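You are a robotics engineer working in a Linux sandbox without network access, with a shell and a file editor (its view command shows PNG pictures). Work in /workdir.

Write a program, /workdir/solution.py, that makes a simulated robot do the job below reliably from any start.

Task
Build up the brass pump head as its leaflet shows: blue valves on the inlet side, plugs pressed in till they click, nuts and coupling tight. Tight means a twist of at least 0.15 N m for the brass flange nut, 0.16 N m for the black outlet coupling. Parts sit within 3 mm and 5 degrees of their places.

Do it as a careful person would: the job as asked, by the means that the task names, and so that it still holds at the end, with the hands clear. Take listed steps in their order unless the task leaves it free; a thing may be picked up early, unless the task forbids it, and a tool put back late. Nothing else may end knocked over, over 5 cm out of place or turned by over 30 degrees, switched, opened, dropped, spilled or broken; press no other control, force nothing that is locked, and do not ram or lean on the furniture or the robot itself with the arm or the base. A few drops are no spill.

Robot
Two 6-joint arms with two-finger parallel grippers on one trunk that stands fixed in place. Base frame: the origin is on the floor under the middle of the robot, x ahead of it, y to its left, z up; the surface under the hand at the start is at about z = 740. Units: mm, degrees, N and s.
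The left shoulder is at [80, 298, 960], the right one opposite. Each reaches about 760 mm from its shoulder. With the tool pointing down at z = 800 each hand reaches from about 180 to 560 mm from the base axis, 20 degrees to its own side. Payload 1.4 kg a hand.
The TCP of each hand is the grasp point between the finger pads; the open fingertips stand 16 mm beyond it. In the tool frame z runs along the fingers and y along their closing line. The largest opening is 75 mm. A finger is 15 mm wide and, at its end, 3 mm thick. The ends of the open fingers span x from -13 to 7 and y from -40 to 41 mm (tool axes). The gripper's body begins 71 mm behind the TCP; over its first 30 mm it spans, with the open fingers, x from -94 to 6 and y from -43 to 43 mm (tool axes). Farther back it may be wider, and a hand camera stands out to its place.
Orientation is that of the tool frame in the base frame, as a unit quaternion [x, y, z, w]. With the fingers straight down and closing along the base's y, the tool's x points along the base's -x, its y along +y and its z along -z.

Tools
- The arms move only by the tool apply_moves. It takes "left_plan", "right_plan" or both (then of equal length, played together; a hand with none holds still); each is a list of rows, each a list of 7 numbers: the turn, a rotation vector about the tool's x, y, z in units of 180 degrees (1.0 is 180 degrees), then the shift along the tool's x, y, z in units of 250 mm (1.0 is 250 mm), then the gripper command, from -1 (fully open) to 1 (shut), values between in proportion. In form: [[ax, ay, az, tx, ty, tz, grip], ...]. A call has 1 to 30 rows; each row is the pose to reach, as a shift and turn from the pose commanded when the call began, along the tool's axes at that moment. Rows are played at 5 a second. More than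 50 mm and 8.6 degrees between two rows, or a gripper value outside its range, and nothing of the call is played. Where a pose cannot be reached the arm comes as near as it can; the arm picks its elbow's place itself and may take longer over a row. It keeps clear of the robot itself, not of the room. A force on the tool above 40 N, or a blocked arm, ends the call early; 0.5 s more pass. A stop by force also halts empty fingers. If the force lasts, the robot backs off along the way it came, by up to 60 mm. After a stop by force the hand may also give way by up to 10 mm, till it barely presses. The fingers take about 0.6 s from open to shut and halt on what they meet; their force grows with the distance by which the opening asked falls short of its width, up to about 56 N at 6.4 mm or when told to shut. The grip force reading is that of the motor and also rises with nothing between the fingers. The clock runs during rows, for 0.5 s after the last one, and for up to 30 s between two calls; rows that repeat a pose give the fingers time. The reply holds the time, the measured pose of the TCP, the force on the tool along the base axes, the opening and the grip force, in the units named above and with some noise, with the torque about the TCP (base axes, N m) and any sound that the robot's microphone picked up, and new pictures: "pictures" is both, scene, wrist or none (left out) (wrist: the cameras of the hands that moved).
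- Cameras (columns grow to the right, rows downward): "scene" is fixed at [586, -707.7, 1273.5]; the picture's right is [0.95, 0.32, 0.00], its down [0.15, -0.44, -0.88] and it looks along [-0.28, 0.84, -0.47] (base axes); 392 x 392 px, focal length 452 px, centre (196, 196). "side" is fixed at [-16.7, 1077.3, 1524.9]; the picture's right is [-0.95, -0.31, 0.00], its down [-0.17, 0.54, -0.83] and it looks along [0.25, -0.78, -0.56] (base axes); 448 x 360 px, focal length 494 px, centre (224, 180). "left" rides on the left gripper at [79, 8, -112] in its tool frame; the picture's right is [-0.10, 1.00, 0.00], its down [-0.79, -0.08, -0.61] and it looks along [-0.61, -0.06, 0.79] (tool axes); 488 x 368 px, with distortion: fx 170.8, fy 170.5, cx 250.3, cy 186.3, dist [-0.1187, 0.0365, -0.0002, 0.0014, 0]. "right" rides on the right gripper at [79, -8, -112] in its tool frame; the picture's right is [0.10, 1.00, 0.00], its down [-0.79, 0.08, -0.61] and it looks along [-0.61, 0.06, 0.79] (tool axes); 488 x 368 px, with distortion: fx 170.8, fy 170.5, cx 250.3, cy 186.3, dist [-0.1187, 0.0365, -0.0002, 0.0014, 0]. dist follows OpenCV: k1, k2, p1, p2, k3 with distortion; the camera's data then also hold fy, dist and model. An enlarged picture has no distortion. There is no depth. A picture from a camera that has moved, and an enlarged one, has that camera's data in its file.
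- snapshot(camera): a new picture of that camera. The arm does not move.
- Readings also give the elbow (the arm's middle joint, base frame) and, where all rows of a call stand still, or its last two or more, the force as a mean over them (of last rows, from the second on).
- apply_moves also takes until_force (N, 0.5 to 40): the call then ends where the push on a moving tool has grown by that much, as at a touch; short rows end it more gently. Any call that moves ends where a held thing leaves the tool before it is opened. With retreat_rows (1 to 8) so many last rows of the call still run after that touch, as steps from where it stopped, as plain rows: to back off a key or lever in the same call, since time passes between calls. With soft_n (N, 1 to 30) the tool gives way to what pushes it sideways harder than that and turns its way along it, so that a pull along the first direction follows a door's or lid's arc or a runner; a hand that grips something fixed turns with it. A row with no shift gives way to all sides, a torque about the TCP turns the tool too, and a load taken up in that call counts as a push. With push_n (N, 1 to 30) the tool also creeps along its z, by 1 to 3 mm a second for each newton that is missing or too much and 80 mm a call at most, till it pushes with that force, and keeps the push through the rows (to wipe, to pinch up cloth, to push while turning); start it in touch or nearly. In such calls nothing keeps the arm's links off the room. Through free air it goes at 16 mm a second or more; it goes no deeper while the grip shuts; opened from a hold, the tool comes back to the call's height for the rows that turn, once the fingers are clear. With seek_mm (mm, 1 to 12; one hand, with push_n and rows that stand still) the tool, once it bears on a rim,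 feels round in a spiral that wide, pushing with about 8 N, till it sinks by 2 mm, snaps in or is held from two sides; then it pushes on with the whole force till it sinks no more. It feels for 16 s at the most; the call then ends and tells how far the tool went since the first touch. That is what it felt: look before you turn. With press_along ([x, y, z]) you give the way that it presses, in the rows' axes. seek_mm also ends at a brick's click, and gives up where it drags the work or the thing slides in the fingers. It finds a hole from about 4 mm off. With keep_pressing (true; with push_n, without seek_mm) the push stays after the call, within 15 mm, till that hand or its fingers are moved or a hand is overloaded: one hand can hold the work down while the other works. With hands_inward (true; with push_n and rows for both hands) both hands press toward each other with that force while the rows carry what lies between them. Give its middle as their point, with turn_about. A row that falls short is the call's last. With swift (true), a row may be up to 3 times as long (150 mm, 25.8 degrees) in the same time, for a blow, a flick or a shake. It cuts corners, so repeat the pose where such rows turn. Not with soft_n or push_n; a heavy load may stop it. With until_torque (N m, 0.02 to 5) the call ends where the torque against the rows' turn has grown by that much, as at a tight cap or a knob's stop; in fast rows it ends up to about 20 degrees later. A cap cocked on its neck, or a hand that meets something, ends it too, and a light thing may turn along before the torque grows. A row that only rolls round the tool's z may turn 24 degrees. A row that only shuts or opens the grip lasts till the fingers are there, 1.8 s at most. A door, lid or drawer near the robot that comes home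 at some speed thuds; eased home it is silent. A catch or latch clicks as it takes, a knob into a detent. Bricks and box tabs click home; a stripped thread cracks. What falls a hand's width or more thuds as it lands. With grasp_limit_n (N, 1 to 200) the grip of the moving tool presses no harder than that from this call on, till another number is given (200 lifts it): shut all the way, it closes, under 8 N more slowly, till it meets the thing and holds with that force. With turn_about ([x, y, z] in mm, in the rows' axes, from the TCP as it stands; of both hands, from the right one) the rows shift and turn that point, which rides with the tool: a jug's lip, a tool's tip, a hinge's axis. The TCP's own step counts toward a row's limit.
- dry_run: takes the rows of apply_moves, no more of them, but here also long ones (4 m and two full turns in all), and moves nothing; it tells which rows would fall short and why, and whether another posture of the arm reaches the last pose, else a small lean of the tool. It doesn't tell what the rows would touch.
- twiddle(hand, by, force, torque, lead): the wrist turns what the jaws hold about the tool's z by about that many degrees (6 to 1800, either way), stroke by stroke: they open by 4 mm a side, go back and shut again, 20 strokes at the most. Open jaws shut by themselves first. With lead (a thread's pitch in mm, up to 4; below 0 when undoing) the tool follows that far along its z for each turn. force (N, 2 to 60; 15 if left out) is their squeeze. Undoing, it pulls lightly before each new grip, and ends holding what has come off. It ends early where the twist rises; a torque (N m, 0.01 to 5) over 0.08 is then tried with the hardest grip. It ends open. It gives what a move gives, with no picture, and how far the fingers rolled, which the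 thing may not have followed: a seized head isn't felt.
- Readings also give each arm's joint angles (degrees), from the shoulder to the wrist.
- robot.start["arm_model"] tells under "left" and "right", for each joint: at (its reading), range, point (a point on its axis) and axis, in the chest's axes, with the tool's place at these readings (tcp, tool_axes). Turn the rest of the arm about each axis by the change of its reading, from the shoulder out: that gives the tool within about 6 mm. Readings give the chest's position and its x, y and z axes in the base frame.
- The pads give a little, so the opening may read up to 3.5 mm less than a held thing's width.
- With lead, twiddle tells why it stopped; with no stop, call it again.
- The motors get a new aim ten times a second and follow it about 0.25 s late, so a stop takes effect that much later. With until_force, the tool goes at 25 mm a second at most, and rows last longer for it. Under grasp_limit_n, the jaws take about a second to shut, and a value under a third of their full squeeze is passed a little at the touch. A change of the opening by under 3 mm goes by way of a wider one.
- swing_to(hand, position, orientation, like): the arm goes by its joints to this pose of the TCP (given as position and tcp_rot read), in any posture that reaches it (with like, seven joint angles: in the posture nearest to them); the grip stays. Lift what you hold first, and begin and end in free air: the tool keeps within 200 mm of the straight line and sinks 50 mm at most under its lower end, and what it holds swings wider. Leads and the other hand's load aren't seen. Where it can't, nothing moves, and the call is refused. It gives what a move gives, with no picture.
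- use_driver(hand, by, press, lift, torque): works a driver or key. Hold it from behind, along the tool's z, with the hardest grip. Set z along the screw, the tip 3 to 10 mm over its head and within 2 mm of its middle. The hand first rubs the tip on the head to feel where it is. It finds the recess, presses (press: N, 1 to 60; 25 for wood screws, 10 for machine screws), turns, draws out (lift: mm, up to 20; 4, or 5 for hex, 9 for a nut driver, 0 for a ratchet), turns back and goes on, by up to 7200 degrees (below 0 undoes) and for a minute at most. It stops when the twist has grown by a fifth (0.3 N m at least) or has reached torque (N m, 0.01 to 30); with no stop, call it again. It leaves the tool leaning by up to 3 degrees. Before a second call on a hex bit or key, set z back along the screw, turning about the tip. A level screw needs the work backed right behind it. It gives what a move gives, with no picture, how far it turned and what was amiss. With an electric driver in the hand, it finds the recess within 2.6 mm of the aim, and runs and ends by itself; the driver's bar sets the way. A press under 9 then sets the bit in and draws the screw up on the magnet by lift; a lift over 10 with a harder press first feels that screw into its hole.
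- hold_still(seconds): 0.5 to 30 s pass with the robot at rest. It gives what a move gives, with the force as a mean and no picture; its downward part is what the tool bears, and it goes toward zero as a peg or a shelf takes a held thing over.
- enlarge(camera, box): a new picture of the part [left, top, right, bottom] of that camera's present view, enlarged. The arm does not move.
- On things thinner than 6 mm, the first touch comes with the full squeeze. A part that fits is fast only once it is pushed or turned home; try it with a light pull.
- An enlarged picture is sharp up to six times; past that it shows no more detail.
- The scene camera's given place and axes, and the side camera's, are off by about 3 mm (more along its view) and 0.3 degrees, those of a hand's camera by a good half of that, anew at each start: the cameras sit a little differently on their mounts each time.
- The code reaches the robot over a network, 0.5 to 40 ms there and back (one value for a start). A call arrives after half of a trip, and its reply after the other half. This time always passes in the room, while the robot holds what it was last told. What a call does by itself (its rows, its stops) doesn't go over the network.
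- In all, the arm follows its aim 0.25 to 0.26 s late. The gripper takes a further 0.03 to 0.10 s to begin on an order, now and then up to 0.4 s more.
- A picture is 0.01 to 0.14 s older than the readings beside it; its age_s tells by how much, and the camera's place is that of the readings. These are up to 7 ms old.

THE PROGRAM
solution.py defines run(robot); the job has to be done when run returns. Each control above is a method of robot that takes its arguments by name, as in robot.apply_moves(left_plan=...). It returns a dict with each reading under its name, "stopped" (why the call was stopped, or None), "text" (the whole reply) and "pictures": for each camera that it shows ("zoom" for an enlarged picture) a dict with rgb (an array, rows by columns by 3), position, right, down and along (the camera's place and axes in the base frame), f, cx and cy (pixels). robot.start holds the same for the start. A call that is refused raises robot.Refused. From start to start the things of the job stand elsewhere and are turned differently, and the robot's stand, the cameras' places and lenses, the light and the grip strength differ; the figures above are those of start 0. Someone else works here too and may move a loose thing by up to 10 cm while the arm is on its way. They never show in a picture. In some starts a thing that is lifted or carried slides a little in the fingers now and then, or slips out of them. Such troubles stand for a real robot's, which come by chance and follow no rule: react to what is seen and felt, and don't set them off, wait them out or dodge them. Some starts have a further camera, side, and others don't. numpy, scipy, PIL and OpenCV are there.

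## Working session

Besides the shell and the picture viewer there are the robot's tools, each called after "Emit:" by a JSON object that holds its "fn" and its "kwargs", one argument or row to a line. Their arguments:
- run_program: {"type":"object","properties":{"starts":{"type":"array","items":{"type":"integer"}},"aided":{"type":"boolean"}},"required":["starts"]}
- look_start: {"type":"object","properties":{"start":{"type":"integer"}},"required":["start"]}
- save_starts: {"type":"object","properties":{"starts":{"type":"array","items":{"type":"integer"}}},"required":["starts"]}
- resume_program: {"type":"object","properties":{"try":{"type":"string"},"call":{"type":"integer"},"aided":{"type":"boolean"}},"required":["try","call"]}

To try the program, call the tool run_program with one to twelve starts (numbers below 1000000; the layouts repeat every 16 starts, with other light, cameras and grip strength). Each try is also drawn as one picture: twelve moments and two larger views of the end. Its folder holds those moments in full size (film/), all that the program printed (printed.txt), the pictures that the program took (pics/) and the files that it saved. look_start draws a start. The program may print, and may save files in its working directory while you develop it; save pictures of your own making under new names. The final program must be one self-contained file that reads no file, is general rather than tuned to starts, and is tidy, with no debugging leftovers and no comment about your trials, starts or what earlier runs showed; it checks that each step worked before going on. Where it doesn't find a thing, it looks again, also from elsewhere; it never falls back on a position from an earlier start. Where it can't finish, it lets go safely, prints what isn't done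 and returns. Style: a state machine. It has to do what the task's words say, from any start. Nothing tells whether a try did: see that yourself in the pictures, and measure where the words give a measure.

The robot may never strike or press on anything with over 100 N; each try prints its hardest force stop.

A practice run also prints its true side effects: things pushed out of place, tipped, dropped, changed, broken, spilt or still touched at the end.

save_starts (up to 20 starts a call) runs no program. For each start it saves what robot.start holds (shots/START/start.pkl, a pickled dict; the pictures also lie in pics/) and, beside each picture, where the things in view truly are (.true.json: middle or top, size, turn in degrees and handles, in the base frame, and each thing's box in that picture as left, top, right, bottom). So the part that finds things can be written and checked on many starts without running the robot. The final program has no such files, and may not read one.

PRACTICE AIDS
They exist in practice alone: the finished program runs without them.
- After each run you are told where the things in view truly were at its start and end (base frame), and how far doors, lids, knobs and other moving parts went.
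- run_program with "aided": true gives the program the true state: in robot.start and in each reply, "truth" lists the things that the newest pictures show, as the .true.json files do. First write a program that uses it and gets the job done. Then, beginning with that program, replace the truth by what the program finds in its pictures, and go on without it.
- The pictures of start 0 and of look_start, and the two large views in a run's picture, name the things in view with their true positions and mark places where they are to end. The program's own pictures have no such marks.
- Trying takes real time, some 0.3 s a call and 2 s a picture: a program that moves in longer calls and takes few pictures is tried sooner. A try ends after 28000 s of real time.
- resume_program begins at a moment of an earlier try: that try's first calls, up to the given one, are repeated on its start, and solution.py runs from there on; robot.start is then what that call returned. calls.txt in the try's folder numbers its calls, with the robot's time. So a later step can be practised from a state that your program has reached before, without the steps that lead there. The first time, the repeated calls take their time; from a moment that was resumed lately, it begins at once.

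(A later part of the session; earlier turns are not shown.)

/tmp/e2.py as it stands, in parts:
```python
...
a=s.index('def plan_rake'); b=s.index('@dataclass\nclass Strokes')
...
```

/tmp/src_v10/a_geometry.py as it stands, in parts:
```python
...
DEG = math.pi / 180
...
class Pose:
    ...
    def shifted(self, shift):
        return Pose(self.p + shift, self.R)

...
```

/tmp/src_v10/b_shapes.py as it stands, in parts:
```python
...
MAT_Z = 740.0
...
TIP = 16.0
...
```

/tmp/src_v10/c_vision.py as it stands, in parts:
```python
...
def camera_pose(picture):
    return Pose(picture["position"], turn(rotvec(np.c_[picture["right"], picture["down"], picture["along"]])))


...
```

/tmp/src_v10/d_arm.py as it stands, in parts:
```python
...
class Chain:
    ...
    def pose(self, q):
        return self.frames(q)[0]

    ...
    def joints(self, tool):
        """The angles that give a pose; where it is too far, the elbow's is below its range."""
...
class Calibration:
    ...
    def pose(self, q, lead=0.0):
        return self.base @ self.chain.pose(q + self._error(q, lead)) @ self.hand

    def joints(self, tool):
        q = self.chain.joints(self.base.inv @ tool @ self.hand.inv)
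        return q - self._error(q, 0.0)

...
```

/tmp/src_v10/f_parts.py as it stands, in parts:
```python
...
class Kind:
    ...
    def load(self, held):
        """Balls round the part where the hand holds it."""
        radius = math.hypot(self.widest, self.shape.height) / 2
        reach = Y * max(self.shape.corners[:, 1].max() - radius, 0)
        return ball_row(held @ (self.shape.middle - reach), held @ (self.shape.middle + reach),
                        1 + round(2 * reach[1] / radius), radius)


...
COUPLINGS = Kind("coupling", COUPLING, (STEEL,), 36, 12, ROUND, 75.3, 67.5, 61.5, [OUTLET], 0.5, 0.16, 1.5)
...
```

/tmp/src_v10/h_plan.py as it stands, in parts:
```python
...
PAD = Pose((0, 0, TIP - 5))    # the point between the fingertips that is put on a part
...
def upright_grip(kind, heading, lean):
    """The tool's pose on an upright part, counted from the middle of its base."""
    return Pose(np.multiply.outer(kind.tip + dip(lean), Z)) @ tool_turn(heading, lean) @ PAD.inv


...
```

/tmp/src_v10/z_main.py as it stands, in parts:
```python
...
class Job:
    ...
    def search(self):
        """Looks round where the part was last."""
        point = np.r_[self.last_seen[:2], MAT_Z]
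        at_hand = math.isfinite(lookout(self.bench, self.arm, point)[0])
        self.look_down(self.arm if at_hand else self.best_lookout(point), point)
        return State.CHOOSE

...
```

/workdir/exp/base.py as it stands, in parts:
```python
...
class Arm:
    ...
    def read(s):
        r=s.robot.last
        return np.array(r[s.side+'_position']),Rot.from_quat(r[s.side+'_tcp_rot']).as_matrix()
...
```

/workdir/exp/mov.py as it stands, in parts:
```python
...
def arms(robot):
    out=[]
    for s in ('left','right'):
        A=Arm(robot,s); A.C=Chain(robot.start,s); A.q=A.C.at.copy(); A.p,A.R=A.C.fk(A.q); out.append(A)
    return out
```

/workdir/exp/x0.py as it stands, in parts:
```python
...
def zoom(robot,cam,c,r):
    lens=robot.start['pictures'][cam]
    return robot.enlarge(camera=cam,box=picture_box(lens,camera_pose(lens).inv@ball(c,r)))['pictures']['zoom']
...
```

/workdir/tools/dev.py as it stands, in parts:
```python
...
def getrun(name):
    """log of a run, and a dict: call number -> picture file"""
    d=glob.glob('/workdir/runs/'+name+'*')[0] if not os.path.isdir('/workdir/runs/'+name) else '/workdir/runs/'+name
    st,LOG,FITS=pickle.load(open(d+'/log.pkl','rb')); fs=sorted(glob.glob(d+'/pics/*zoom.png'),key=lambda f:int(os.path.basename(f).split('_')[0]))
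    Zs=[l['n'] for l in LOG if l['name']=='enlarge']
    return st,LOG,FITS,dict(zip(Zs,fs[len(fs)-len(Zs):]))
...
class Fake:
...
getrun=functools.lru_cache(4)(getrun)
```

```bash
cd /workdir; ls runs/031_start154 runs/031_start154/film; cat tools/raw.py; ls runs/031_start154/pics | tail -5; ls runs/031_start154/pics | wc -l; tail -150 runs/031_start154/calls.txt | awk '{printf "%s:%s ", $1, $4}'
```

```text
runs/031_start154:
calls.txt
film
film.png
pics
printed.txt
solution.py

runs/031_start154/film:
00_0s.png
01_42s.png
02_122s.png
03_193s.png
04_302s.png
05_466s.png
06_724s.png
07_891s.png
08_1104s.png
09_1363s.png
10_1866s.png
11_2080s.png
"""./py tools/raw.py RUN a b [OUT cols size]: list (and tile) the raw pictures of calls a..b"""
from dev import *
d='runs/'+sys.argv[1]; calls=[l.split() for l in open(d+'/calls.txt') if l[0].isdigit()]
E=[c for c in calls if c[3]=='enlarge']; fs=sorted(glob.glob(d+'/pics/*zoom.png'),key=lambda f:int(os.path.basename(f).split('_')[0]))
print(len(E),len(fs)); ims=[]
want=lambda n: n in map(int,sys.argv[2].split(',')) if ',' in sys.argv[2] else int(sys.argv[2])<=n<=int(sys.argv[3])
for c,f in zip(E[::-1],fs[::-1]):
    if not want(int(c[0])): continue
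    J=json.load(open(f[:-3]+'json')); J=J.get('camera',J) if isinstance(J.get('camera'),dict) else J; im=np.array(Image.open(f).convert('RGB'))
    P=camera_pose(J); r=P.R@unit(np.array([(im.shape[1]/2-J['cx'])/J['f'],(im.shape[0]/2-J['cy'])/J['f'],1])); t=(745-P.p[2])/r[2]
    s=f"{c[0]} {c[1]}s at {(P.p+t*r)[:2].round()} w {im.shape[1]/J['f']*t:.0f}"
    if len(sys.argv)>4:
        k=int(sys.argv[6])/max(im.shape[:2]); ims.append(label(cv2.resize(((im/255.)**.75*255).astype(np.uint8),None,fx=k,fy=k,interpolation=cv2.INTER_AREA),s))
    else: ims.append(s+' '+os.path.basename(f)+' cam '+str(P.p.round()))
tile(ims[::-1],f'view/{sys.argv[4]}.png',int(sys.argv[5])) if len(sys.argv)>4 else print('\n'.join(ims[::-1]))
955_zoom.png
958_zoom.json
958_zoom.png
994_zoom.json
994_zoom.png
484
1071:enlarge 1072:apply_moves 1073:apply_moves 1074:apply_moves 1075:apply_moves 1076:apply_moves 1077:apply_moves 1078:apply_moves 1079:apply_moves 1080:enlarge 1081:apply_moves 1082:apply_moves 1083:apply_moves 1084:apply_moves 1085:apply_moves 1086:apply_moves 1087:apply_moves 1088:apply_moves 1089:enlarge 1090:apply_moves 1091:apply_moves 1092:apply_moves 1093:apply_moves 1094:apply_moves 1095:apply_moves 1096:enlarge 1097:apply_moves 1098:swing_to 1099:apply_moves 1100:apply_moves 1101:enlarge 1102:apply_moves 1103:apply_moves 1104:apply_moves 1105:apply_moves 1106:apply_moves 1107:enlarge 1108:apply_moves 1109:apply_moves 1110:apply_moves 1111:enlarge 1112:apply_moves 1113:apply_moves 1114:apply_moves 1115:apply_moves 1116:apply_moves 1117:apply_moves 1118:apply_moves 1119:apply_moves 1120:enlarge 1121:apply_moves 1122:apply_moves 1123:enlarge 1124:apply_moves 1125:apply_moves 1126:apply_moves 1127:apply_moves 1128:apply_moves 1129:apply_moves 1130:apply_moves 1131:apply_moves 1132:enlarge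 1133:apply_moves 1134:apply_moves 1135:enlarge 1136:apply_moves 1137:apply_moves 1138:apply_moves 1139:apply_moves 1140:apply_moves 1141:apply_moves 1142:apply_moves 1143:enlarge 1144:apply_moves 1145:apply_moves 1146:enlarge 1147:apply_moves 1148:apply_moves 1149:apply_moves 1150:apply_moves 1151:apply_moves 1152:apply_moves 1153:apply_moves 1154:enlarge 1155:apply_moves 1156:apply_moves 1157:enlarge 1158:apply_moves 1159:apply_moves 1160:apply_moves 1161:apply_moves 1162:apply_moves 1163:apply_moves 1164:apply_moves 1165:apply_moves 1166:apply_moves 1167:apply_moves 1168:apply_moves 1169:apply_moves 1170:apply_moves 1171:apply_moves 1172:apply_moves 1173:apply_moves 1174:apply_moves 1175:apply_moves 1176:apply_moves 1177:apply_moves 1178:apply_moves 1179:apply_moves 1180:apply_moves 1181:apply_moves 1182:apply_moves 1183:apply_moves 1184:apply_moves 1185:apply_moves 1186:apply_moves 1187:apply_moves 1188:apply_moves 1189:apply_moves 1190:apply_moves 1191:enlarge 1192:apply_moves 1193:apply_moves 1194:apply_moves 1195:apply_moves 1196:apply_moves 1197:apply_moves 1198:apply_moves 1199:apply_moves 1200:apply_moves 1201:apply_moves 1202:apply_moves 1203:apply_moves 1204:apply_moves 1205:apply_moves 1206:apply_moves 1207:apply_moves 1208:apply_moves 1209:apply_moves 1210:apply_moves 1211:apply_moves 1212:apply_moves 1213:apply_moves 1214:apply_moves 1215:apply_moves 1216:apply_moves 1217:enlarge 1218:apply_moves 1219:apply_moves 1220:apply_moves 
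```

View /workdir/runs/031_start154/film.png

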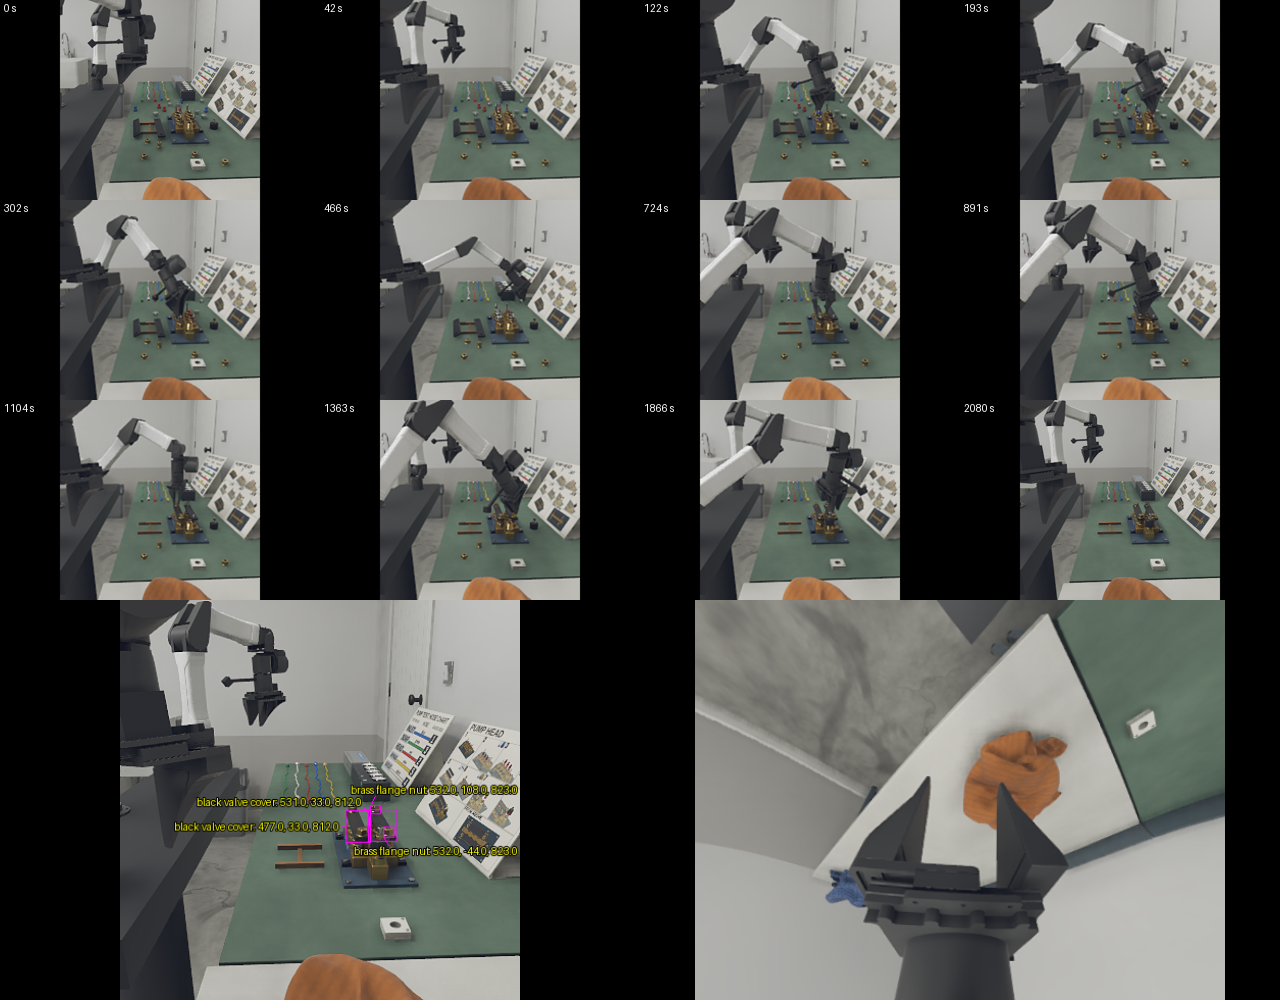

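```bash
cd /workdir && ./py tools/raw.py 031_start154 1020 1220 c154 5 300; cat src/f_parts.py | sed -n 1,60p; grep -n "COUPLING\b\|OUTLET" src/*.py
```

```text
237 237
# ----------------------------------------------------------------------------------------------
# The parts, the leaflet's steps, and telling one part from another
# ----------------------------------------------------------------------------------------------


@dataclass(eq=False)
class Kind:
    name: str
    shape: Shape
    stuffs: tuple    # what it mostly looks like
    width: float     # between the pads
    tip: float       # the fingertips stay this far above its base
    sides: int       # from how many directions it can be gripped
    rim: float       # height of its base over the mat where it meets the head,
    entered: float   # where it is safely in,
    seat: float      # and where it is home
    places: list
    weight: float = 0.0
    twist: float = 0.0    # N m at which it is tight, if it is screwed on
    pitch: float = 0.0

    @property
    def widest(self):
        return np.ptp(self.shape.corners[:, 0])

    @property
    def toppling(self):
        """The tilt from which the part falls over rather than back on its base."""
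        corners = self.shape.corners
        return math.atan2(corners[corners[:, 2] < 1, 0].max(), 0.6 * self.shape.height)

    def load(self, held):
        """Balls round the part where the hand holds it."""
        radius = math.hypot(self.widest, self.shape.height) / 2
        reach = Y * max(self.shape.corners[:, 1].max() - radius, 0)
        return ball_row(held @ (self.shape.middle - reach), held @ (self.shape.middle + reach),
                        1 + round(2 * reach[1] / radius), radius)


ROUND = 24
BLUE_VALVES = Kind("blue valve", BLUE_VALVE, (BLUE,), 14, 17, ROUND, 56, 43, 34, PORTS[:3])
RED_VALVES = Kind("red valve", RED_VALVE, (RED,), 14, 17, ROUND, 56, 43, 34, PORTS[3:])
PLUGS = Kind("plug", PLUG, (STEEL,), 28, 11.5, ROUND, 56, 52, 48, PORTS, 0.6)
COVERS = Kind("cover", COVER, (STEEL, PLATE), 30, 0, 2, 88.5, 74, 68, [(-ROW_X, 0), (ROW_X, 0)], 3.3)
NUTS = Kind("nut", NUT, (BRASS,), 19, 4.5, 6, 88.5, 83.5, 76, STUDS, 0.2, 0.15, 1.25)
JETTERS = Kind("jetter", JETTER, (BRASS,), 16, 16, ROUND, 75.3, 66, 58, [OUTLET])
COUPLINGS = Kind("coupling", COUPLING, (STEEL,), 36, 12, ROUND, 75.3, 67.5, 61.5, [OUTLET], 0.5, 0.16, 1.5)
KINDS = [BLUE_VALVES, RED_VALVES, PLUGS, COVERS, NUTS, JETTERS, COUPLINGS]    # in the leaflet's order


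@dataclass(eq=False)
class Part:
    kind: Kind
    pose: Pose
    score: float = 1.0

    @property
    def middle(self):
        return self.pose @ self.kind.shape.middle

src/b_shapes.py:146:OUTLET = (0.0, -128.0)
src/b_shapes.py:152:     Round(BRASS, 38.5, 52.1, 15, at=OUTLET, lines="ts"),
src/b_shapes.py:153:     Round(BRASS, 52.1, 75.3, 11.8, at=OUTLET, lines="ts", holes=[(*OUTLET, 8.2)])]
src/b_shapes.py:180:COUPLING = Shape([Round(BLACK, 0, 26, 18.2), Round(BRASS, 26, 33, 8, lines=""),
src/f_parts.py:46:JETTERS = Kind("jetter", JETTER, (BRASS,), 16, 16, ROUND, 75.3, 66, 58, [OUTLET])
src/f_parts.py:47:COUPLINGS = Kind("coupling", COUPLING, (STEEL,), 36, 12, ROUND, 75.3, 67.5, 61.5, [OUTLET], 0.5, 0.16, 1.5)
```

View /workdir/view/c154.png

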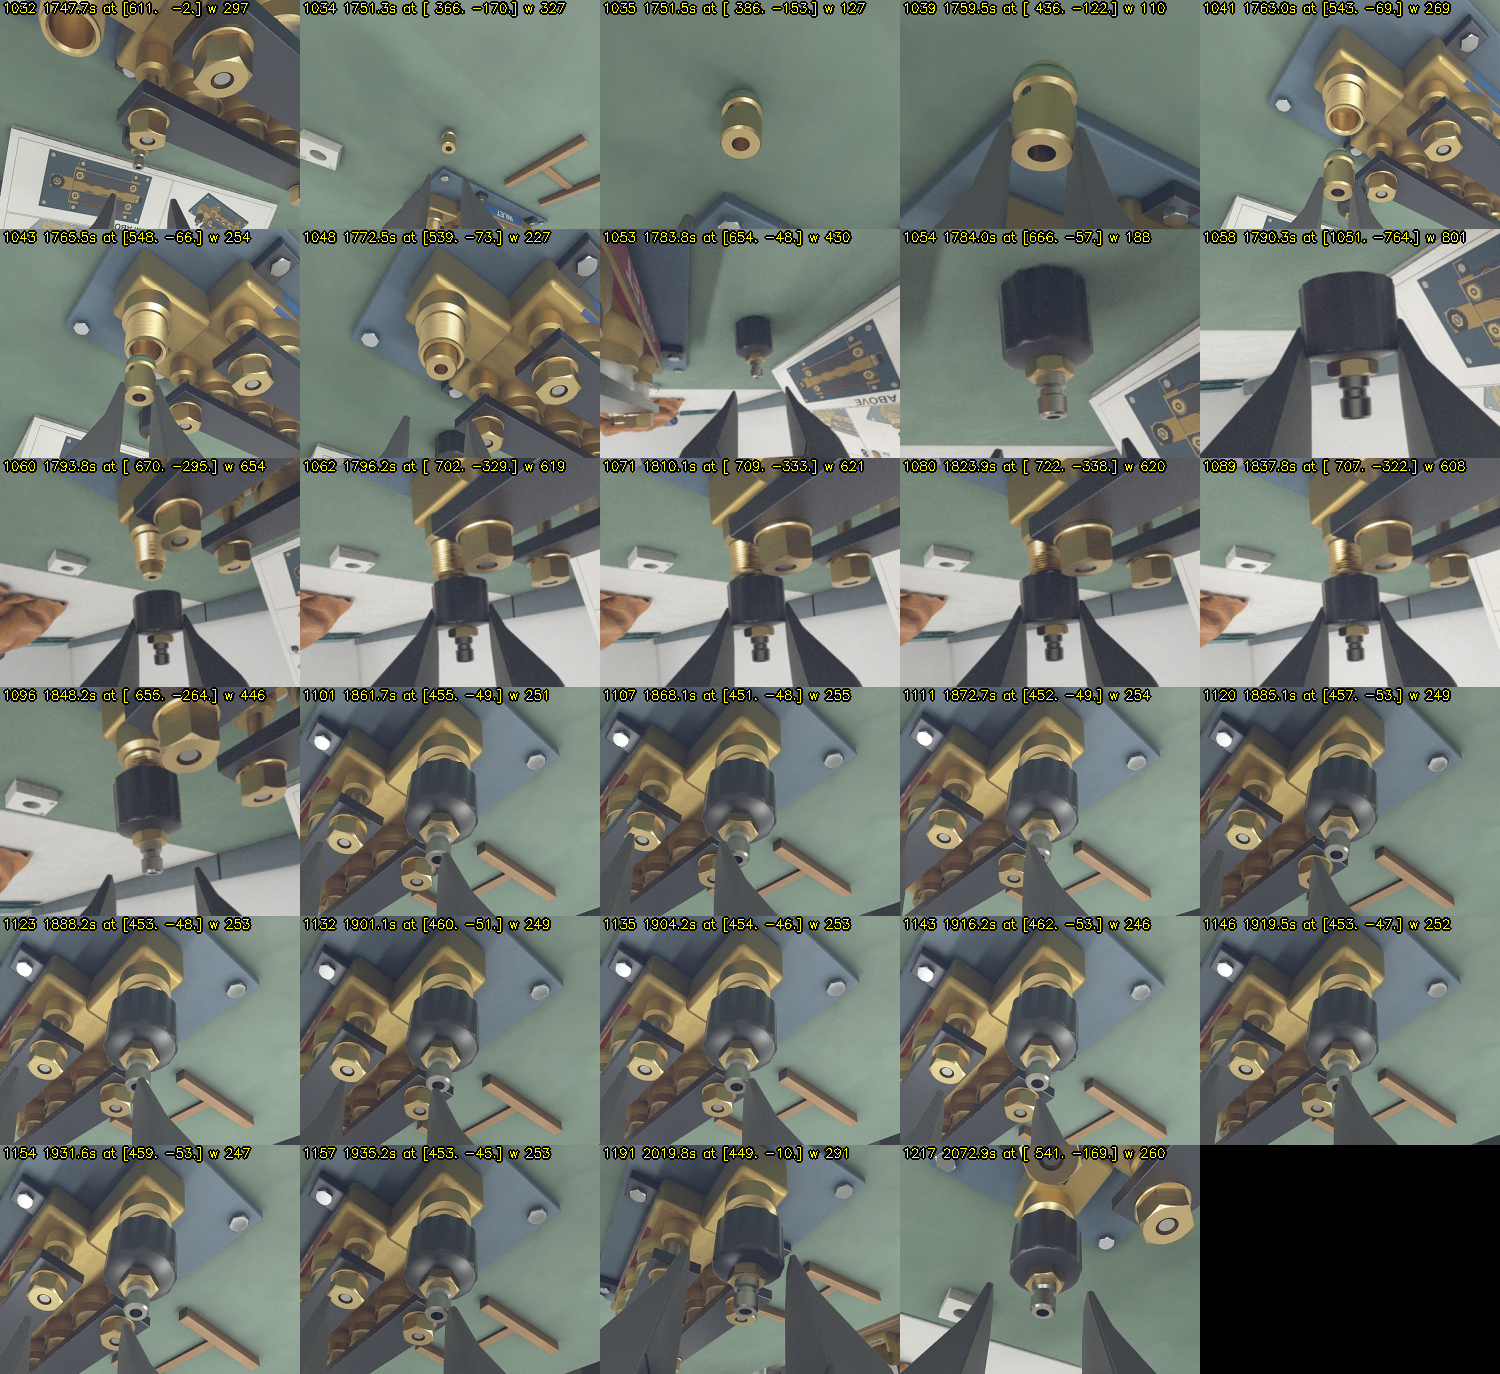

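```bash
cd /workdir && cat > /tmp/q1.py <<'E'
from dev import *
d='runs/'+sys.argv[1]; calls=[l.split() for l in open(d+'/calls.txt') if l[0].isdigit()]
E=[c for c in calls if c[3]=='enlarge']; fs=sorted(glob.glob(d+'/pics/*zoom.png'),key=lambda f:int(os.path.basename(f).split('_')[0]))
st,LOG,FITS,FF=getrun('030_start120'); j=Job(Fake(st)); a=j.arms[int(sys.argv[4])]
for c,f in zip(E,fs):
    if int(sys.argv[2])<=int(c[0])<=int(sys.argv[3]):
        J=json.load(open(f[:-3]+'json')); J=J.get('camera',J) if isinstance(J.get('camera'),dict) else J
        T=camera_pose(J)@a.mount.inv
        print(c[0],c[1],T.p.round(1),(T@PAD.p).round(1),np.degrees(a.chain.joints(T)).round(1),T.R[:,2].round(3))
E
./py /tmp/q1.py 031_start154 1030 1220 1; sed -n 1094,1112p runs/031_start154/calls.txt; head -3 runs/031_start154/calls.txt
```

```text
1032 1747.7 [533.7 -45.2 872.3] [539.7 -42.1 863.6] [28.5 38.9 82.3 21.3  1.   0.7] [ 0.54  0.28 -0.79]
1034 1751.3 [ 385.8 -155.4  816.2] [ 388.6 -153.7  805.7] [ 23.7  22.4 116.5  23.8  -2.3  -6.7] [ 0.26  0.15 -0.95]
1035 1751.5 [ 386.  -155.3  816.1] [ 388.8 -153.6  805.6] [ 23.7  22.4 116.5  23.7  -2.3  -6.7] [ 0.26  0.16 -0.95]
1039 1759.5 [ 388.  -155.6  816.4] [ 390.9 -153.9  806. ] [ 23.6  22.5 116.4  23.5  -2.1  -6.8] [ 0.26  0.15 -0.95]
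1041 1763.0 [506.2 -98.9 876.8] [509.1 -97.4 866.3] [24.4 46.2 62.7 54.2 -1.  -5.7] [ 0.26  0.14 -0.96]
1043 1765.5 [506.  -99.1 854. ] [508.9 -97.6 843.5] [24.5 47.1 66.5 49.6 -0.7 -5.6] [ 0.26  0.13 -0.96]
1048 1772.5 [507.7 -98.9 872. ] [510.4 -97.4 861.4] [24.2 47.7 61.1 55.1 -1.5 -5.7] [ 0.24  0.14 -0.96]
1053 1783.8 [631.7   7.3 825.2] [636.3  -0.2 818.5] [ 37.7  83.4  13.8  91.1  52.3 111.4] [ 0.41 -0.68 -0.6 ]
1054 1784.0 [631.8   7.2 825.3] [636.4  -0.3 818.7] [ 37.7  83.4  13.8  91.1  52.3 111.4] [ 0.41 -0.68 -0.6 ]
1058 1790.3 [631.6   8.  824.8] [636.1   0.6 818.1] [ 37.7  83.4  13.8  91.1  51.9 111.3] [ 0.41 -0.68 -0.61]
1060 1793.8 [496.3 -96.5 881.7] [ 502.6 -102.6  875. ] [37.5 41.  78.8 49.8 52.1 85.2] [ 0.57 -0.56 -0.6 ]
1062 1796.2 [498.9 -97.7 861.9] [ 505.3 -103.7  855.4] [37.3 41.9 82.3 43.8 52.5 84. ] [ 0.58 -0.55 -0.6 ]
1071 1810.1 [497.5 -98.5 860.4] [ 503.8 -104.6  853.9] [37.4 42.1 82.3 44.6 52.7 85.7] [ 0.57 -0.56 -0.59]
1080 1823.9 [494.4 -98.6 858.6] [ 500.6 -104.9  852. ] [37.6 42.7 81.5 46.5 52.6 87.2] [ 0.56 -0.57 -0.6 ]
1089 1837.8 [495.3 -99.3 860.5] [ 501.5 -105.5  853.9] [37.3 42.3 81.4 46.3 52.  85.8] [ 0.56 -0.56 -0.61]
1096 1848.2 [496.9 -99.7 885.3] [ 503.1 -105.8  878.5] [37.  40.6 78.4 50.7 51.5 85.2] [ 0.56 -0.56 -0.61]
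1101 1861.7 [531.2 -87.7 876.9] [529.9 -84.3 866.5] [ 22.8  65.6  26.   87.6 -19.1 -98. ] [-0.11  0.31 -0.94]
1107 1868.1 [534.5 -87.6 873.4] [533.4 -84.3 863. ] [ 22.7  65.7  26.6  86.4 -18.9 -98.2] [-0.1   0.31 -0.95]
1111 1872.7 [537.3 -86.4 877.2] [536.4 -82.9 866.8] [ 22.7  63.1  31.   83.  -19.  -98.1] [-0.08  0.32 -0.94]
1120 1885.1 [535.8 -88.6 887.2] [534.9 -85.  876.8] [ 22.5  62.   30.8  84.1 -19.2 -98.1] [-0.08  0.32 -0.94]
1123 1888.2 [532.8 -87.5 876.9] [531.7 -84.1 866.5] [ 22.7  63.7  29.8  84.8 -19.2 -98.2] [-0.1   0.31 -0.94]
1132 1901.1 [528.7 -92.8 884.1] [527.6 -89.4 873.7] [ 22.4  60.9  33.4  84.1 -19.1 -97.9] [-0.1   0.31 -0.94]
1135 1904.2 [529.  -89.5 875.9] [527.7 -86.1 865.5] [ 22.7  63.7  30.   85.7 -19.2 -98.1] [-0.12  0.31 -0.94]
1143 1916.2 [528.7 -95.6 892.2] [527.6 -92.2 881.8] [ 22.2  62.1  29.3  87.2 -18.8 -97.6] [-0.1   0.31 -0.95]
1146 1919.5 [532.7 -88.8 875.7] [531.6 -85.4 865.3] [ 22.6  63.5  30.3  84.6 -19.2 -98.1] [-0.1   0.31 -0.94]
1154 1931.6 [531.7 -91.6 891.6] [530.8 -88.1 881.2] [ 22.4  60.8  32.1  84.5 -19.  -98. ] [-0.08  0.32 -0.94]
1157 1935.2 [528.2 -90.4 875.6] [526.9 -87.  865.2] [ 22.5  63.2  31.   85.3 -19.4 -98.3] [-0.12  0.31 -0.94]
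1191 2019.8 [510.9 -96.8 835.8] [509.  -93.6 825.4] [ 22.6  61.2  44.   77.7 -19.6 -93.9] [-0.17  0.29 -0.94]
1217 2072.9 [504.9 -97.6 855.3] [ 505.9 -101.3  845. ] [26.3 62.  38.2 84.  20.  91.7] [ 0.09 -0.34 -0.94]
1094 1846.6 s apply_moves
1095 1848.1 s apply_moves
1096 1848.2 s enlarge
1097 1853.7 s apply_moves
1098 1854.5 s swing_to
1099 1855.7 s apply_moves
1100 1861.7 s apply_moves
1101 1861.7 s enlarge
1102 1864.0 s apply_moves
1103 1864.7 s apply_moves
1104 1866.1 s apply_moves
1105 1866.8 s apply_moves
1106 1868.1 s apply_moves
1107 1868.1 s enlarge
1108 1869.8 s apply_moves
1109 1871.1 s apply_moves
1110 1872.6 s apply_moves
1111 1872.7 s enlarge
1112 1876.7 s apply_moves
1 0.1 s snapshot
2 0.2 s enlarge
3 0.2 s enlarge
```

```bash
cd /workdir && cat > /tmp/q2.py <<'E'
from dev import *
st,LOG,FITS,FF=getrun('030_start120'); j=Job(Fake(st)); a=j.arms[1]
T=a.chain.pose(np.radians([22.6,61.2,44,77.7,-19.6,-93.9]))
for dz in (0,10,20,27,30,34,40,45): print(dz,np.degrees(a.chain.joints(T.shifted(dz*Z))))
print(st['arm_model']['right']['range'])
print(MAT_Z, (upright_grip(COUPLINGS,0.,20*DEG)@PAD.p), TIP)
E
./py /tmp/q2.py; ./py /tmp/q1.py 031_start184 1480 1645 1;  ./py tools/raw.py 031_start184 1500 1645 c184 5 300
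```

```text
0 [ 22.6  61.2  44.   77.7 -19.6 -93.9]
10 [ 22.6   61.18  41.78  79.95 -19.6  -93.9 ]
20 [ 22.6   61.35  39.17  82.38 -19.6  -93.9 ]
27 [ 22.6   61.61  37.07  84.22 -19.6  -93.9 ]
30 [ 22.6   61.77  36.07  85.05 -19.6  -93.9 ]
34 [ 22.6   62.04  34.64  86.22 -19.6  -93.9 ]
40 [ 22.6   62.58  32.22  88.1  -19.6  -93.9 ]
45 [ 22.6   63.2   29.86  89.84 -19.6  -93.9 ]
[[-148.0, 173.0], [-88.0, 118.0], [0.0, 0.0], [2.0, 175.0], [-88.0, 88.0], [2.0, 178.0], [-118.0, 118.0]]
740.0 [ 0.    0.   19.09] 16.0
1484 2422.3 [635.7  -1.1 860.7] [642.7   2.7 853.1] [27.3 62.4 46.7 24.5 -1.3 -2.6] [ 0.63  0.35 -0.69]
1489 2434.6 [626.   31.4 875. ] [634.3  32.6 867.9] [33.2 63.5 42.9 27.2 19.2 31.2] [ 0.75  0.1  -0.65]
1498 2444.9 [630.6  41.3 888. ] [639.   42.8 881.1] [33.4 65.  37.7 29.2 17.7 30.5] [ 0.76  0.14 -0.64]
1501 2447.9 [627.1   1.9 863.8] [635.5   2.1 856.6] [32.  60.8 50.3 23.7 22.9 29.5] [ 0.76  0.02 -0.65]
1524 2486.1 [630.2  -0.3 842. ] [638.7   0.2 835. ] [31.4 61.  55.6 16.3 21.  26.2] [ 0.77  0.05 -0.64]
1550 2530.4 [630.3   1.  841.5] [638.8   1.5 834.5] [31.6 61.3 55.3 16.3 21.1 25.7] [ 0.77  0.05 -0.63]
1580 2578.1 [629.5   0.4 840.4] [638.    1.  833.5] [31.5 61.  56.  15.9 21.1 26. ] [ 0.77  0.05 -0.64]
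1609 2626.1 [629.7  -0.  839.1] [638.2   0.5 832.1] [31.5 61.1 56.1 15.7 21.1 25.7] [ 0.77  0.05 -0.64]
1642 2677.4 [627.7   9.9 866.8] [632.7   3.3 859.5] [37.2 78.7 13.8 88.2 48.8 98.6] [ 0.45 -0.6  -0.66]
294 294
```

View /workdir/view/c184.png

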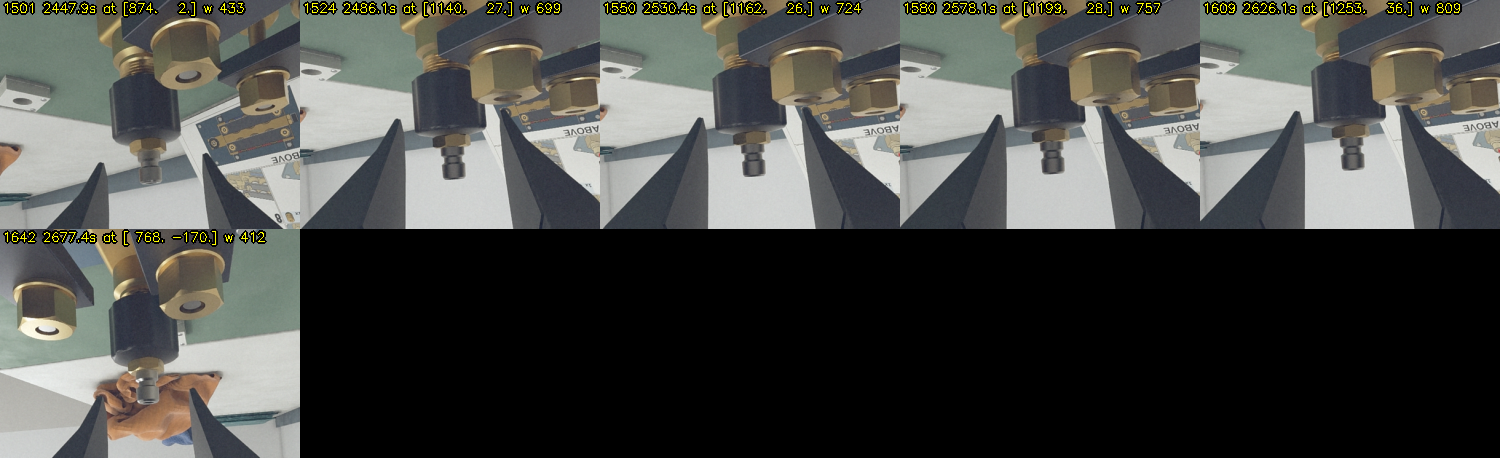

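```bash
cd /workdir && ./py /tmp/q1.py 031_start184 1430 1502 1;  ./py tools/raw.py 031_start184 1430 1502 c184 5 300; sed -n 1470,1502p runs/031_start184/calls.txt | tr '\n' ';'
```

```text
1430 2343.2 [631.6  -0.3 835.7] [638.5   3.7 828.1] [27.4 62.8 51.7 19.3 -1.6 -1.9] [ 0.63  0.36 -0.69]
1436 2351.9 [633.9   0.9 839.3] [640.9   4.9 831.8] [27.4 62.9 51.1 19.4 -1.7 -2. ] [ 0.63  0.36 -0.69]
1441 2359.2 [635.8   1.  844.5] [642.8   5.  837. ] [27.4 62.6 50.7 19.5 -1.5 -2.1] [ 0.64  0.36 -0.68]
1447 2368.7 [632.9  -0.7 837. ] [639.9   3.2 829.5] [27.4 61.9 53.8 17.  -1.4 -2.1] [ 0.64  0.36 -0.68]
1452 2375.7 [632.9  -1.4 834.3] [640.    2.5 826.8] [27.5 62.1 54.  16.7 -0.6 -1.6] [ 0.65  0.35 -0.68]
1458 2384.4 [634.6  -1.5 836.5] [641.7   2.2 828.9] [27.4 63.  51.3 19.1 -0.6 -1.4] [ 0.64  0.34 -0.69]
1463 2391.4 [633.5  -0.6 837. ] [640.5   3.3 829.5] [27.3 62.7 51.9 18.7 -1.5 -1.6] [ 0.64  0.36 -0.69]
1468 2398.3 [634.8  -1.1 835.7] [641.7   2.9 828.2] [27.2 63.1 51.3 19.  -1.7 -2.4] [ 0.63  0.36 -0.69]
1477 2412.3 [633.8  -0.9 834.9] [640.7   3.1 827.3] [27.1 63.2 51.1 19.3 -2.2 -2.5] [ 0.63  0.36 -0.69]
1484 2422.3 [635.7  -1.1 860.7] [642.7   2.7 853.1] [27.3 62.4 46.7 24.5 -1.3 -2.6] [ 0.63  0.35 -0.69]
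1489 2434.6 [626.   31.4 875. ] [634.3  32.6 867.9] [33.2 63.5 42.9 27.2 19.2 31.2] [ 0.75  0.1  -0.65]
1498 2444.9 [630.6  41.3 888. ] [639.   42.8 881.1] [33.4 65.  37.7 29.2 17.7 30.5] [ 0.76  0.14 -0.64]
1501 2447.9 [627.1   1.9 863.8] [635.5   2.1 856.6] [32.  60.8 50.3 23.7 22.9 29.5] [ 0.76  0.02 -0.65]
294 294
1470 2402.2 s apply_moves;1471 2403.9 s apply_moves;1472 2405.6 s apply_moves;1473 2407.4 s apply_moves;1474 2409.1 s apply_moves;1475 2410.6 s apply_moves;1476 2412.3 s apply_moves;1477 2412.3 s enlarge;1478 2414.4 s apply_moves;1479 2416.1 s apply_moves;1480 2417.8 s apply_moves;1481 2419.5 s apply_moves;1482 2420.8 s apply_moves;1483 2422.3 s apply_moves;1484 2422.3 s enlarge;1485 2427.7 s apply_moves;1486 2428.4 s swing_to;1487 2429.7 s apply_moves;1488 2434.6 s apply_moves;1489 2434.6 s enlarge;1490 2437.5 s apply_moves;1491 2439.2 s apply_moves;1492 2440.0 s apply_moves;1493 2441.2 s apply_moves;1494 2441.9 s apply_moves;1495 2442.6 s apply_moves;1496 2444.1 s apply_moves;1497 2444.8 s apply_moves;1498 2444.9 s enlarge;1499 2446.5 s apply_moves;1500 2447.9 s apply_moves;1501 2447.9 s enlarge;1502 2450.6 s apply_moves;
```

View /workdir/view/c184.png

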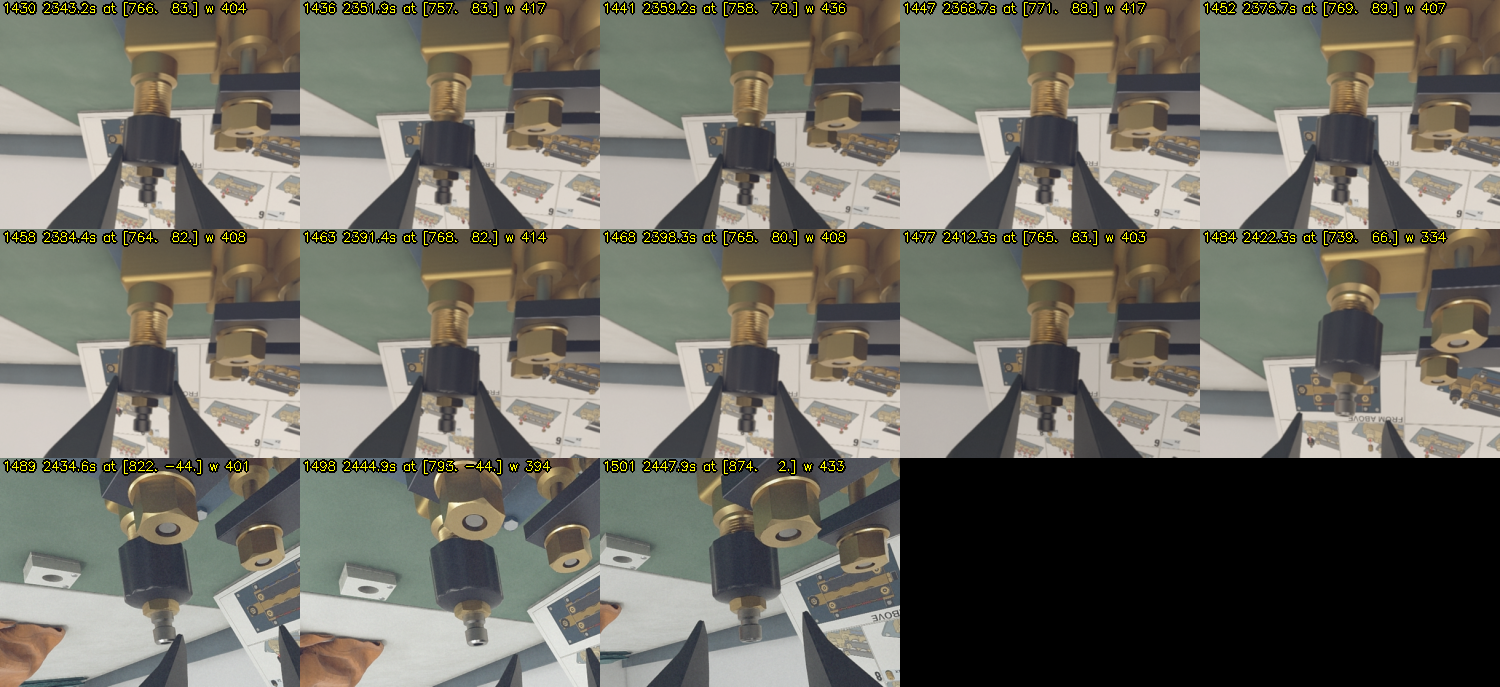

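```bash
cd /workdir && ./py /tmp/q1.py 031_start184 1486 1645 0; cat > /tmp/pk.py <<'E'
import glob,re,sys,collections
for d in sorted(glob.glob('runs/02[2-7]_*')):
    try: L=open(d+'/notes.txt').read().split('\n')
    except: continue
    if len(L)<1000: continue
    if '-v' in sys.argv and d.endswith(sys.argv[2]): print('\n'.join(L[-150:]))
E
grep -n "INSERT\|peck" runs/025_start1*/notes.txt | head -10; ls -d runs/02[2-7]_*
```

```text
1489 2434.6 [626.8  31.3 874.6] [635.1  32.4 867.4] [-31.1  59.7  49.   28.9 -28.3 -24.9] [ 0.75  0.1  -0.65]
1498 2444.9 [631.4  41.2 887.6] [639.8  42.7 880.6] [-30.6  59.5  47.   30.9 -30.2 -24.7] [ 0.76  0.14 -0.64]
1501 2447.9 [627.9   1.7 863.3] [636.3   1.8 856.2] [-32.4  62.3  47.1  26.3 -25.  -26.2] [ 0.76  0.02 -0.65]
1524 2486.1 [631.   -0.5 841.6] [639.5   0.  834.6] [-32.9  65.   47.3  23.4 -27.4 -28.7] [ 0.77  0.05 -0.64]
1550 2530.4 [631.1   0.8 841.1] [639.6   1.3 834.1] [-32.8  64.6  48.2  22.7 -27.4 -29.1] [ 0.77  0.05 -0.63]
1580 2578.1 [630.3   0.2 840. ] [638.8   0.8 833.1] [-32.9  64.6  48.4  22.6 -27.4 -28.9] [ 0.77  0.05 -0.64]
1609 2626.1 [630.5  -0.2 838.7] [639.    0.3 831.7] [-32.9  64.8  48.3  22.5 -27.4 -29.2] [ 0.77  0.05 -0.64]
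1642 2677.4 [628.    9.2 866.3] [632.9   2.5 859.1] [-22.5  61.5  47.8  26.2  22.8  18. ] [ 0.45 -0.6  -0.66]
runs/025_start103/notes.txt:25:[82 103s]   peck 0 [2.16 -0.91 -7.62] [-0.05 -0.56] -0.00 -7.62
runs/025_start103/notes.txt:44:[100 128s]   peck 0 [0.7 0.65 -9.01] [0.57 -0.61] -0.00 -9.01
runs/025_start103/notes.txt:66:[119 154s]   peck 0 [1.86 1.39 -6.74] [0.22 -0.57] -0.00 -6.74
runs/025_start103/notes.txt:92:[143 191s]   peck 0 [0.63 -0.05 -3.85] [0.21 0.4] -0.00 -3.85
runs/025_start103/notes.txt:99:[150 202s]   peck 1 [-0.69 -0.23 -7.] [0.21 0.42] -0.00 -7.00
runs/025_start103/notes.txt:119:[173 236s]   peck 0 [-0.98 -0.67 -9.03] [1.17 0.21] -0.00 -9.03
runs/025_start103/notes.txt:142:[197 269s]   peck 0 [0.38 0.43 -3.55] [0.19 -0.06] -0.00 -3.55
runs/025_start103/notes.txt:166:[221 312s]   peck 0 [-1.81 2.05 -6.07] [-0.24 -0.89] -0.00 -6.07
runs/025_start103/notes.txt:193:[249 353s]   peck 0 [-1.73 0.28 -3.48] [0.7 0.34] -0.00 -3.48
runs/025_start103/notes.txt:221:[277 400s]   peck 0 [1.09 -0.81 -6.44] [0.51 0.49] -0.00 -6.44
runs/022_start104
runs/022_start81
runs/022_start82
runs/022_start84
runs/022_start85
runs/022_start86
runs/022_start87
runs/022_start89
runs/022_start90
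runs/022_start91
runs/022_start92
runs/022_start96
runs/023_start87
runs/024_start104
runs/025_start103
runs/025_start109
runs/025_start110
runs/025_start112
runs/025_start115
runs/025_start120
runs/025_start125
runs/025_start126
runs/025_start127
runs/025_start136
runs/025_start95
runs/025_start99
runs/026_start104
runs/026_start120
runs/026_start136
runs/026_start24
runs/026_start40
runs/026_start56
runs/026_start72
runs/026_start8
runs/026_start88
runs/027_start104
runs/027_start120
runs/027_start136
runs/027_start24
runs/027_start40
runs/027_start56
runs/027_start8
runs/027_start88
```

```bash
cd /workdir && cat > /tmp/pk.py <<'E'
import glob,re,sys,collections,numpy as np
S=[]
for d in sorted(glob.glob('runs/02[2-7]_*')+glob.glob('runs/019_*')+glob.glob('runs/02[01]_*')):
    try: L=open(d+'/notes.txt').read().split('\n')
    except: continue
    if len(L)<500: continue
    seq=[]; 
    for l in L:
        m=re.search(r'peck (\d+)',l)
        if m:
            if int(m[1])==0: seq.append(1)
            else: seq[-1]=int(m[1])+1
        m=re.search(r'  start \[(.*)\]',l)
        if m: S.append([float(x) for x in m[1].split()])
    print(d,seq)
S=np.array(S); r=np.hypot(S[:,0],S[:,1]); print(len(S),np.percentile(r,[50,90,99,99.9,100]),np.percentile(S[:,2],[0,1,50,99,100]))
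E
python3 /tmp/pk.py; sed -n 165,195p src/b_shapes.py
```

```text
runs/019_start64 [1, 1, 1, 1, 1, 2, 3, 2, 8, 1, 1, 1, 2, 2, 1, 1, 1, 1, 1, 1]
runs/019_start65 [1, 1, 1, 1, 3, 1, 1, 1, 1, 1, 4, 2, 1, 2, 1, 1, 1]
runs/019_start66 [1, 1, 1, 1, 1, 1, 1, 1, 8, 12, 12, 12, 12, 12, 12, 12, 5, 1, 1]
runs/019_start72 [1, 1, 1, 1, 1, 1, 1, 1, 1, 1, 1, 2, 1, 1, 1, 1, 1]
runs/019_start73 [1, 1, 1, 1, 1, 1, 1, 1, 1, 1, 1, 1, 1, 1, 1, 2, 12, 12, 1]
runs/019_start74 [1, 1, 1, 1, 1, 1, 1, 2, 1, 3, 4, 3, 1, 1, 1, 4]
runs/019_start76 [1, 1, 1, 1, 1, 1, 1, 1, 1, 2, 2, 1, 2, 1, 1, 1, 1, 12, 12, 12, 12, 12, 12, 12, 12, 12]
runs/019_start78 [1, 1, 1, 2, 1, 1, 1, 1, 1, 3, 3, 2, 1, 3, 1, 2, 1, 1, 1, 3]
runs/019_start79 [1, 1, 3, 1, 1, 1, 1, 1, 2, 8, 2, 1, 1, 1, 1, 1, 1, 4, 1, 3]
runs/022_start104 [1, 1, 1, 1, 2, 1, 2, 1, 1, 4, 1, 1, 1, 1, 1, 1, 1]
runs/022_start81 [1, 1, 1, 1, 1, 1, 1, 5, 1, 4, 2, 1, 1, 1, 1, 1, 1, 5, 1, 1]
runs/022_start82 [1, 1, 1, 1, 1, 1, 2, 1, 1, 12, 1, 2, 2, 2, 1, 1, 1, 1, 1, 1, 1]
runs/022_start84 [1, 1, 1, 1, 1, 1, 1, 4, 2, 6, 3, 1, 1, 4, 1, 1, 1, 1, 1, 4]
runs/022_start85 [1, 1, 1, 2, 1, 1, 2, 1, 1, 2, 1, 2, 1, 2, 1, 1, 1, 1, 1, 1]
runs/022_start86 [1, 1, 1, 1, 1, 1, 1, 2, 1, 7, 1, 1, 1, 2, 1, 12, 1, 1, 1, 1, 1]
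runs/022_start87 [2, 1, 1, 1, 1, 1, 6, 2, 1, 4, 4, 12, 6, 2, 2, 3, 12, 2, 1, 1, 1, 1, 1, 1, 1, 1]
runs/022_start89 [1, 1, 1, 1, 1, 1, 1, 2, 1, 5, 2, 1, 1, 1, 1, 1, 1, 1, 1, 1]
runs/022_start90 [1, 1, 1, 1, 1, 2, 7, 1, 2, 4, 3, 1, 2, 1, 1, 1, 1, 1, 1, 1]
runs/022_start91 [1, 1, 1, 3, 1, 1, 10, 5, 1, 2, 3, 1, 1, 1, 1, 1, 1, 1, 1, 1]
runs/022_start92 [1, 1, 1, 1, 1, 2, 1, 1, 2, 1, 1, 4, 2, 1, 1, 1, 1, 1, 1, 1]
runs/022_start96 [1, 1, 1, 1, 1, 1, 2, 1, 1, 1, 1, 1, 1, 1, 1, 1, 1, 1, 1, 1]
runs/025_start103 [1, 1, 1, 2, 1, 1, 1, 1, 1, 1, 1, 2, 1, 1, 1, 1, 1, 1, 1, 1]
runs/025_start109 [1, 1, 1, 1, 1, 1, 1, 1, 1, 2, 1, 1, 1, 1, 1, 1, 1, 1, 1, 1]
runs/025_start110 [1, 1, 1, 1, 1, 1, 1, 1, 1, 1, 1, 1, 1, 1, 1, 2, 1, 1, 1, 3]
runs/025_start112 [1, 1, 1, 1, 1, 1, 1, 1, 1, 2, 1, 1, 1, 1, 1, 1, 1, 1, 1, 3]
runs/025_start115 [1, 1, 1, 1, 1, 1, 1, 1, 1, 1, 1, 1, 2, 1, 1, 1, 1, 1, 1, 1]
runs/025_start120 [1, 1, 1, 2, 1, 1, 2, 1, 1, 1, 1, 1, 1, 1, 1, 4, 1]
runs/025_start125 [1, 1, 1, 1, 1, 1, 1, 1, 1, 1, 1, 1, 1, 1, 1, 1, 1, 1, 1, 2]
runs/025_start126 [1, 1, 1, 1, 1, 1, 1, 1, 1, 1, 1, 1, 1, 1, 1, 1, 2, 1, 1, 3]
runs/025_start127 [2, 1, 1, 1, 1, 1, 1, 1, 1, 7, 1, 1, 1, 3, 2, 1, 1, 1, 1, 1]
runs/025_start136 [1, 1, 1, 1, 1, 1, 1, 1, 1, 1, 1, 1, 1, 1, 1, 1, 1, 1, 1, 1]
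runs/025_start95 [1, 1, 1, 1, 1, 1, 1, 1, 1, 1, 1, 1, 1, 1, 1, 1, 1, 1, 1, 1]
runs/025_start99 [2, 1, 1, 1, 1, 1, 1, 1, 1, 1, 1, 1, 1, 1, 2, 1, 2, 1, 1, 2]
2238 [1.5        2.7202941  3.95600809 5.08390115 6.57647322] [-11.7    -3.7    -0.1     3.763   7.2  ]
    return Shape([Round(ANY, 0, 2.6, 11, lines=""), Round(BLACK, 2.6, 4.9, 11, lines="tb"),
                  Round(ANY, 4.9, 6.2, 11, lines=""), Round(colour, 6.2, 10, 11),
                  Round(colour, 10, 29.3, 7, lines="ts")])


BLUE_VALVE, RED_VALVE = valve_shape(BLUE), valve_shape(RED)
PLUG = Shape([Round(ANY, 0, 2.4, 11, lines="b"), Round(BLACK, 2.4, 4.7, 11, lines="tb"),
              Round(ANY, 4.7, 8, 11, lines=""), Round(ANY, 8, 19, 14, lines="bs"),
              Round(STEEL, 19, 19.6, 14, lines="t")])
NUT = Shape([Round(BRASS, 0.2, 1.8, 11.5, lines="tb"), Prism(BRASS, 1.8, 12.5, ring(6) * 11, lines="s"),
             Round(BRASS, 12.5, 14, 9.5, lines="t", holes=[(0, 0, 4.2)])])
JETTER = Shape([Round(BRASS, 0, 4, 4.5, 7.9, lines="b"), Round(ANY, 4, 7, 7.9, lines=""),
                Round(BRASS, 7, 8.8, 7.9, lines="t"), Round(BRASS, 8.8, 13, 6.3, lines=""),
                Round(BRASS, 13, 25, 7.9, lines="ts"),
                Round(BRASS, 25, 26, 7.9, 6.7, lines="", holes=[(0, 0, 3.2)])])
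COUPLING = Shape([Round(BLACK, 0, 26, 18.2), Round(BRASS, 26, 33, 8, lines=""),
                  Round(ANY, 33, 49, 5.8, lines="ts"),
                  Round(STEEL, 49, 50, 5.8, 5, lines="", holes=[(0, 0, 2.7)])])
COVER = Shape([box(BLACK, -15, 15, -90, 90, 0, 8, holes=[(0, y, 5) for y in (-STUD_Y, STUD_Y)])])

# One finger in the tool's frame as two convex pieces; y counts outwards from its pad.
TIP = 16.0
FINGER = [np.array([(x, y, z) for z, x0, x1, thick in levels for x in (x0, x1) for y in (0, thick)], float)
          for levels in ([(TIP, -7, 7, 3), (-14, -36, 7, 8)],
                         [(-14, -36, 7, 8), (-55, -85, 8, 22), (-72, -96, 8, 24)])]
PALM = np.array([(x, y, z) for x in (-96, 8) for y in (-46, 46) for z in (-62, -200)], float)


def gripper_pieces(width):
    """Corners of the gripper's convex pieces in the tool's frame."""
    return [(piece + Y * width / 2) * [1, side, 1] for piece in FINGER for side in (-1, 1)] + [PALM]
```

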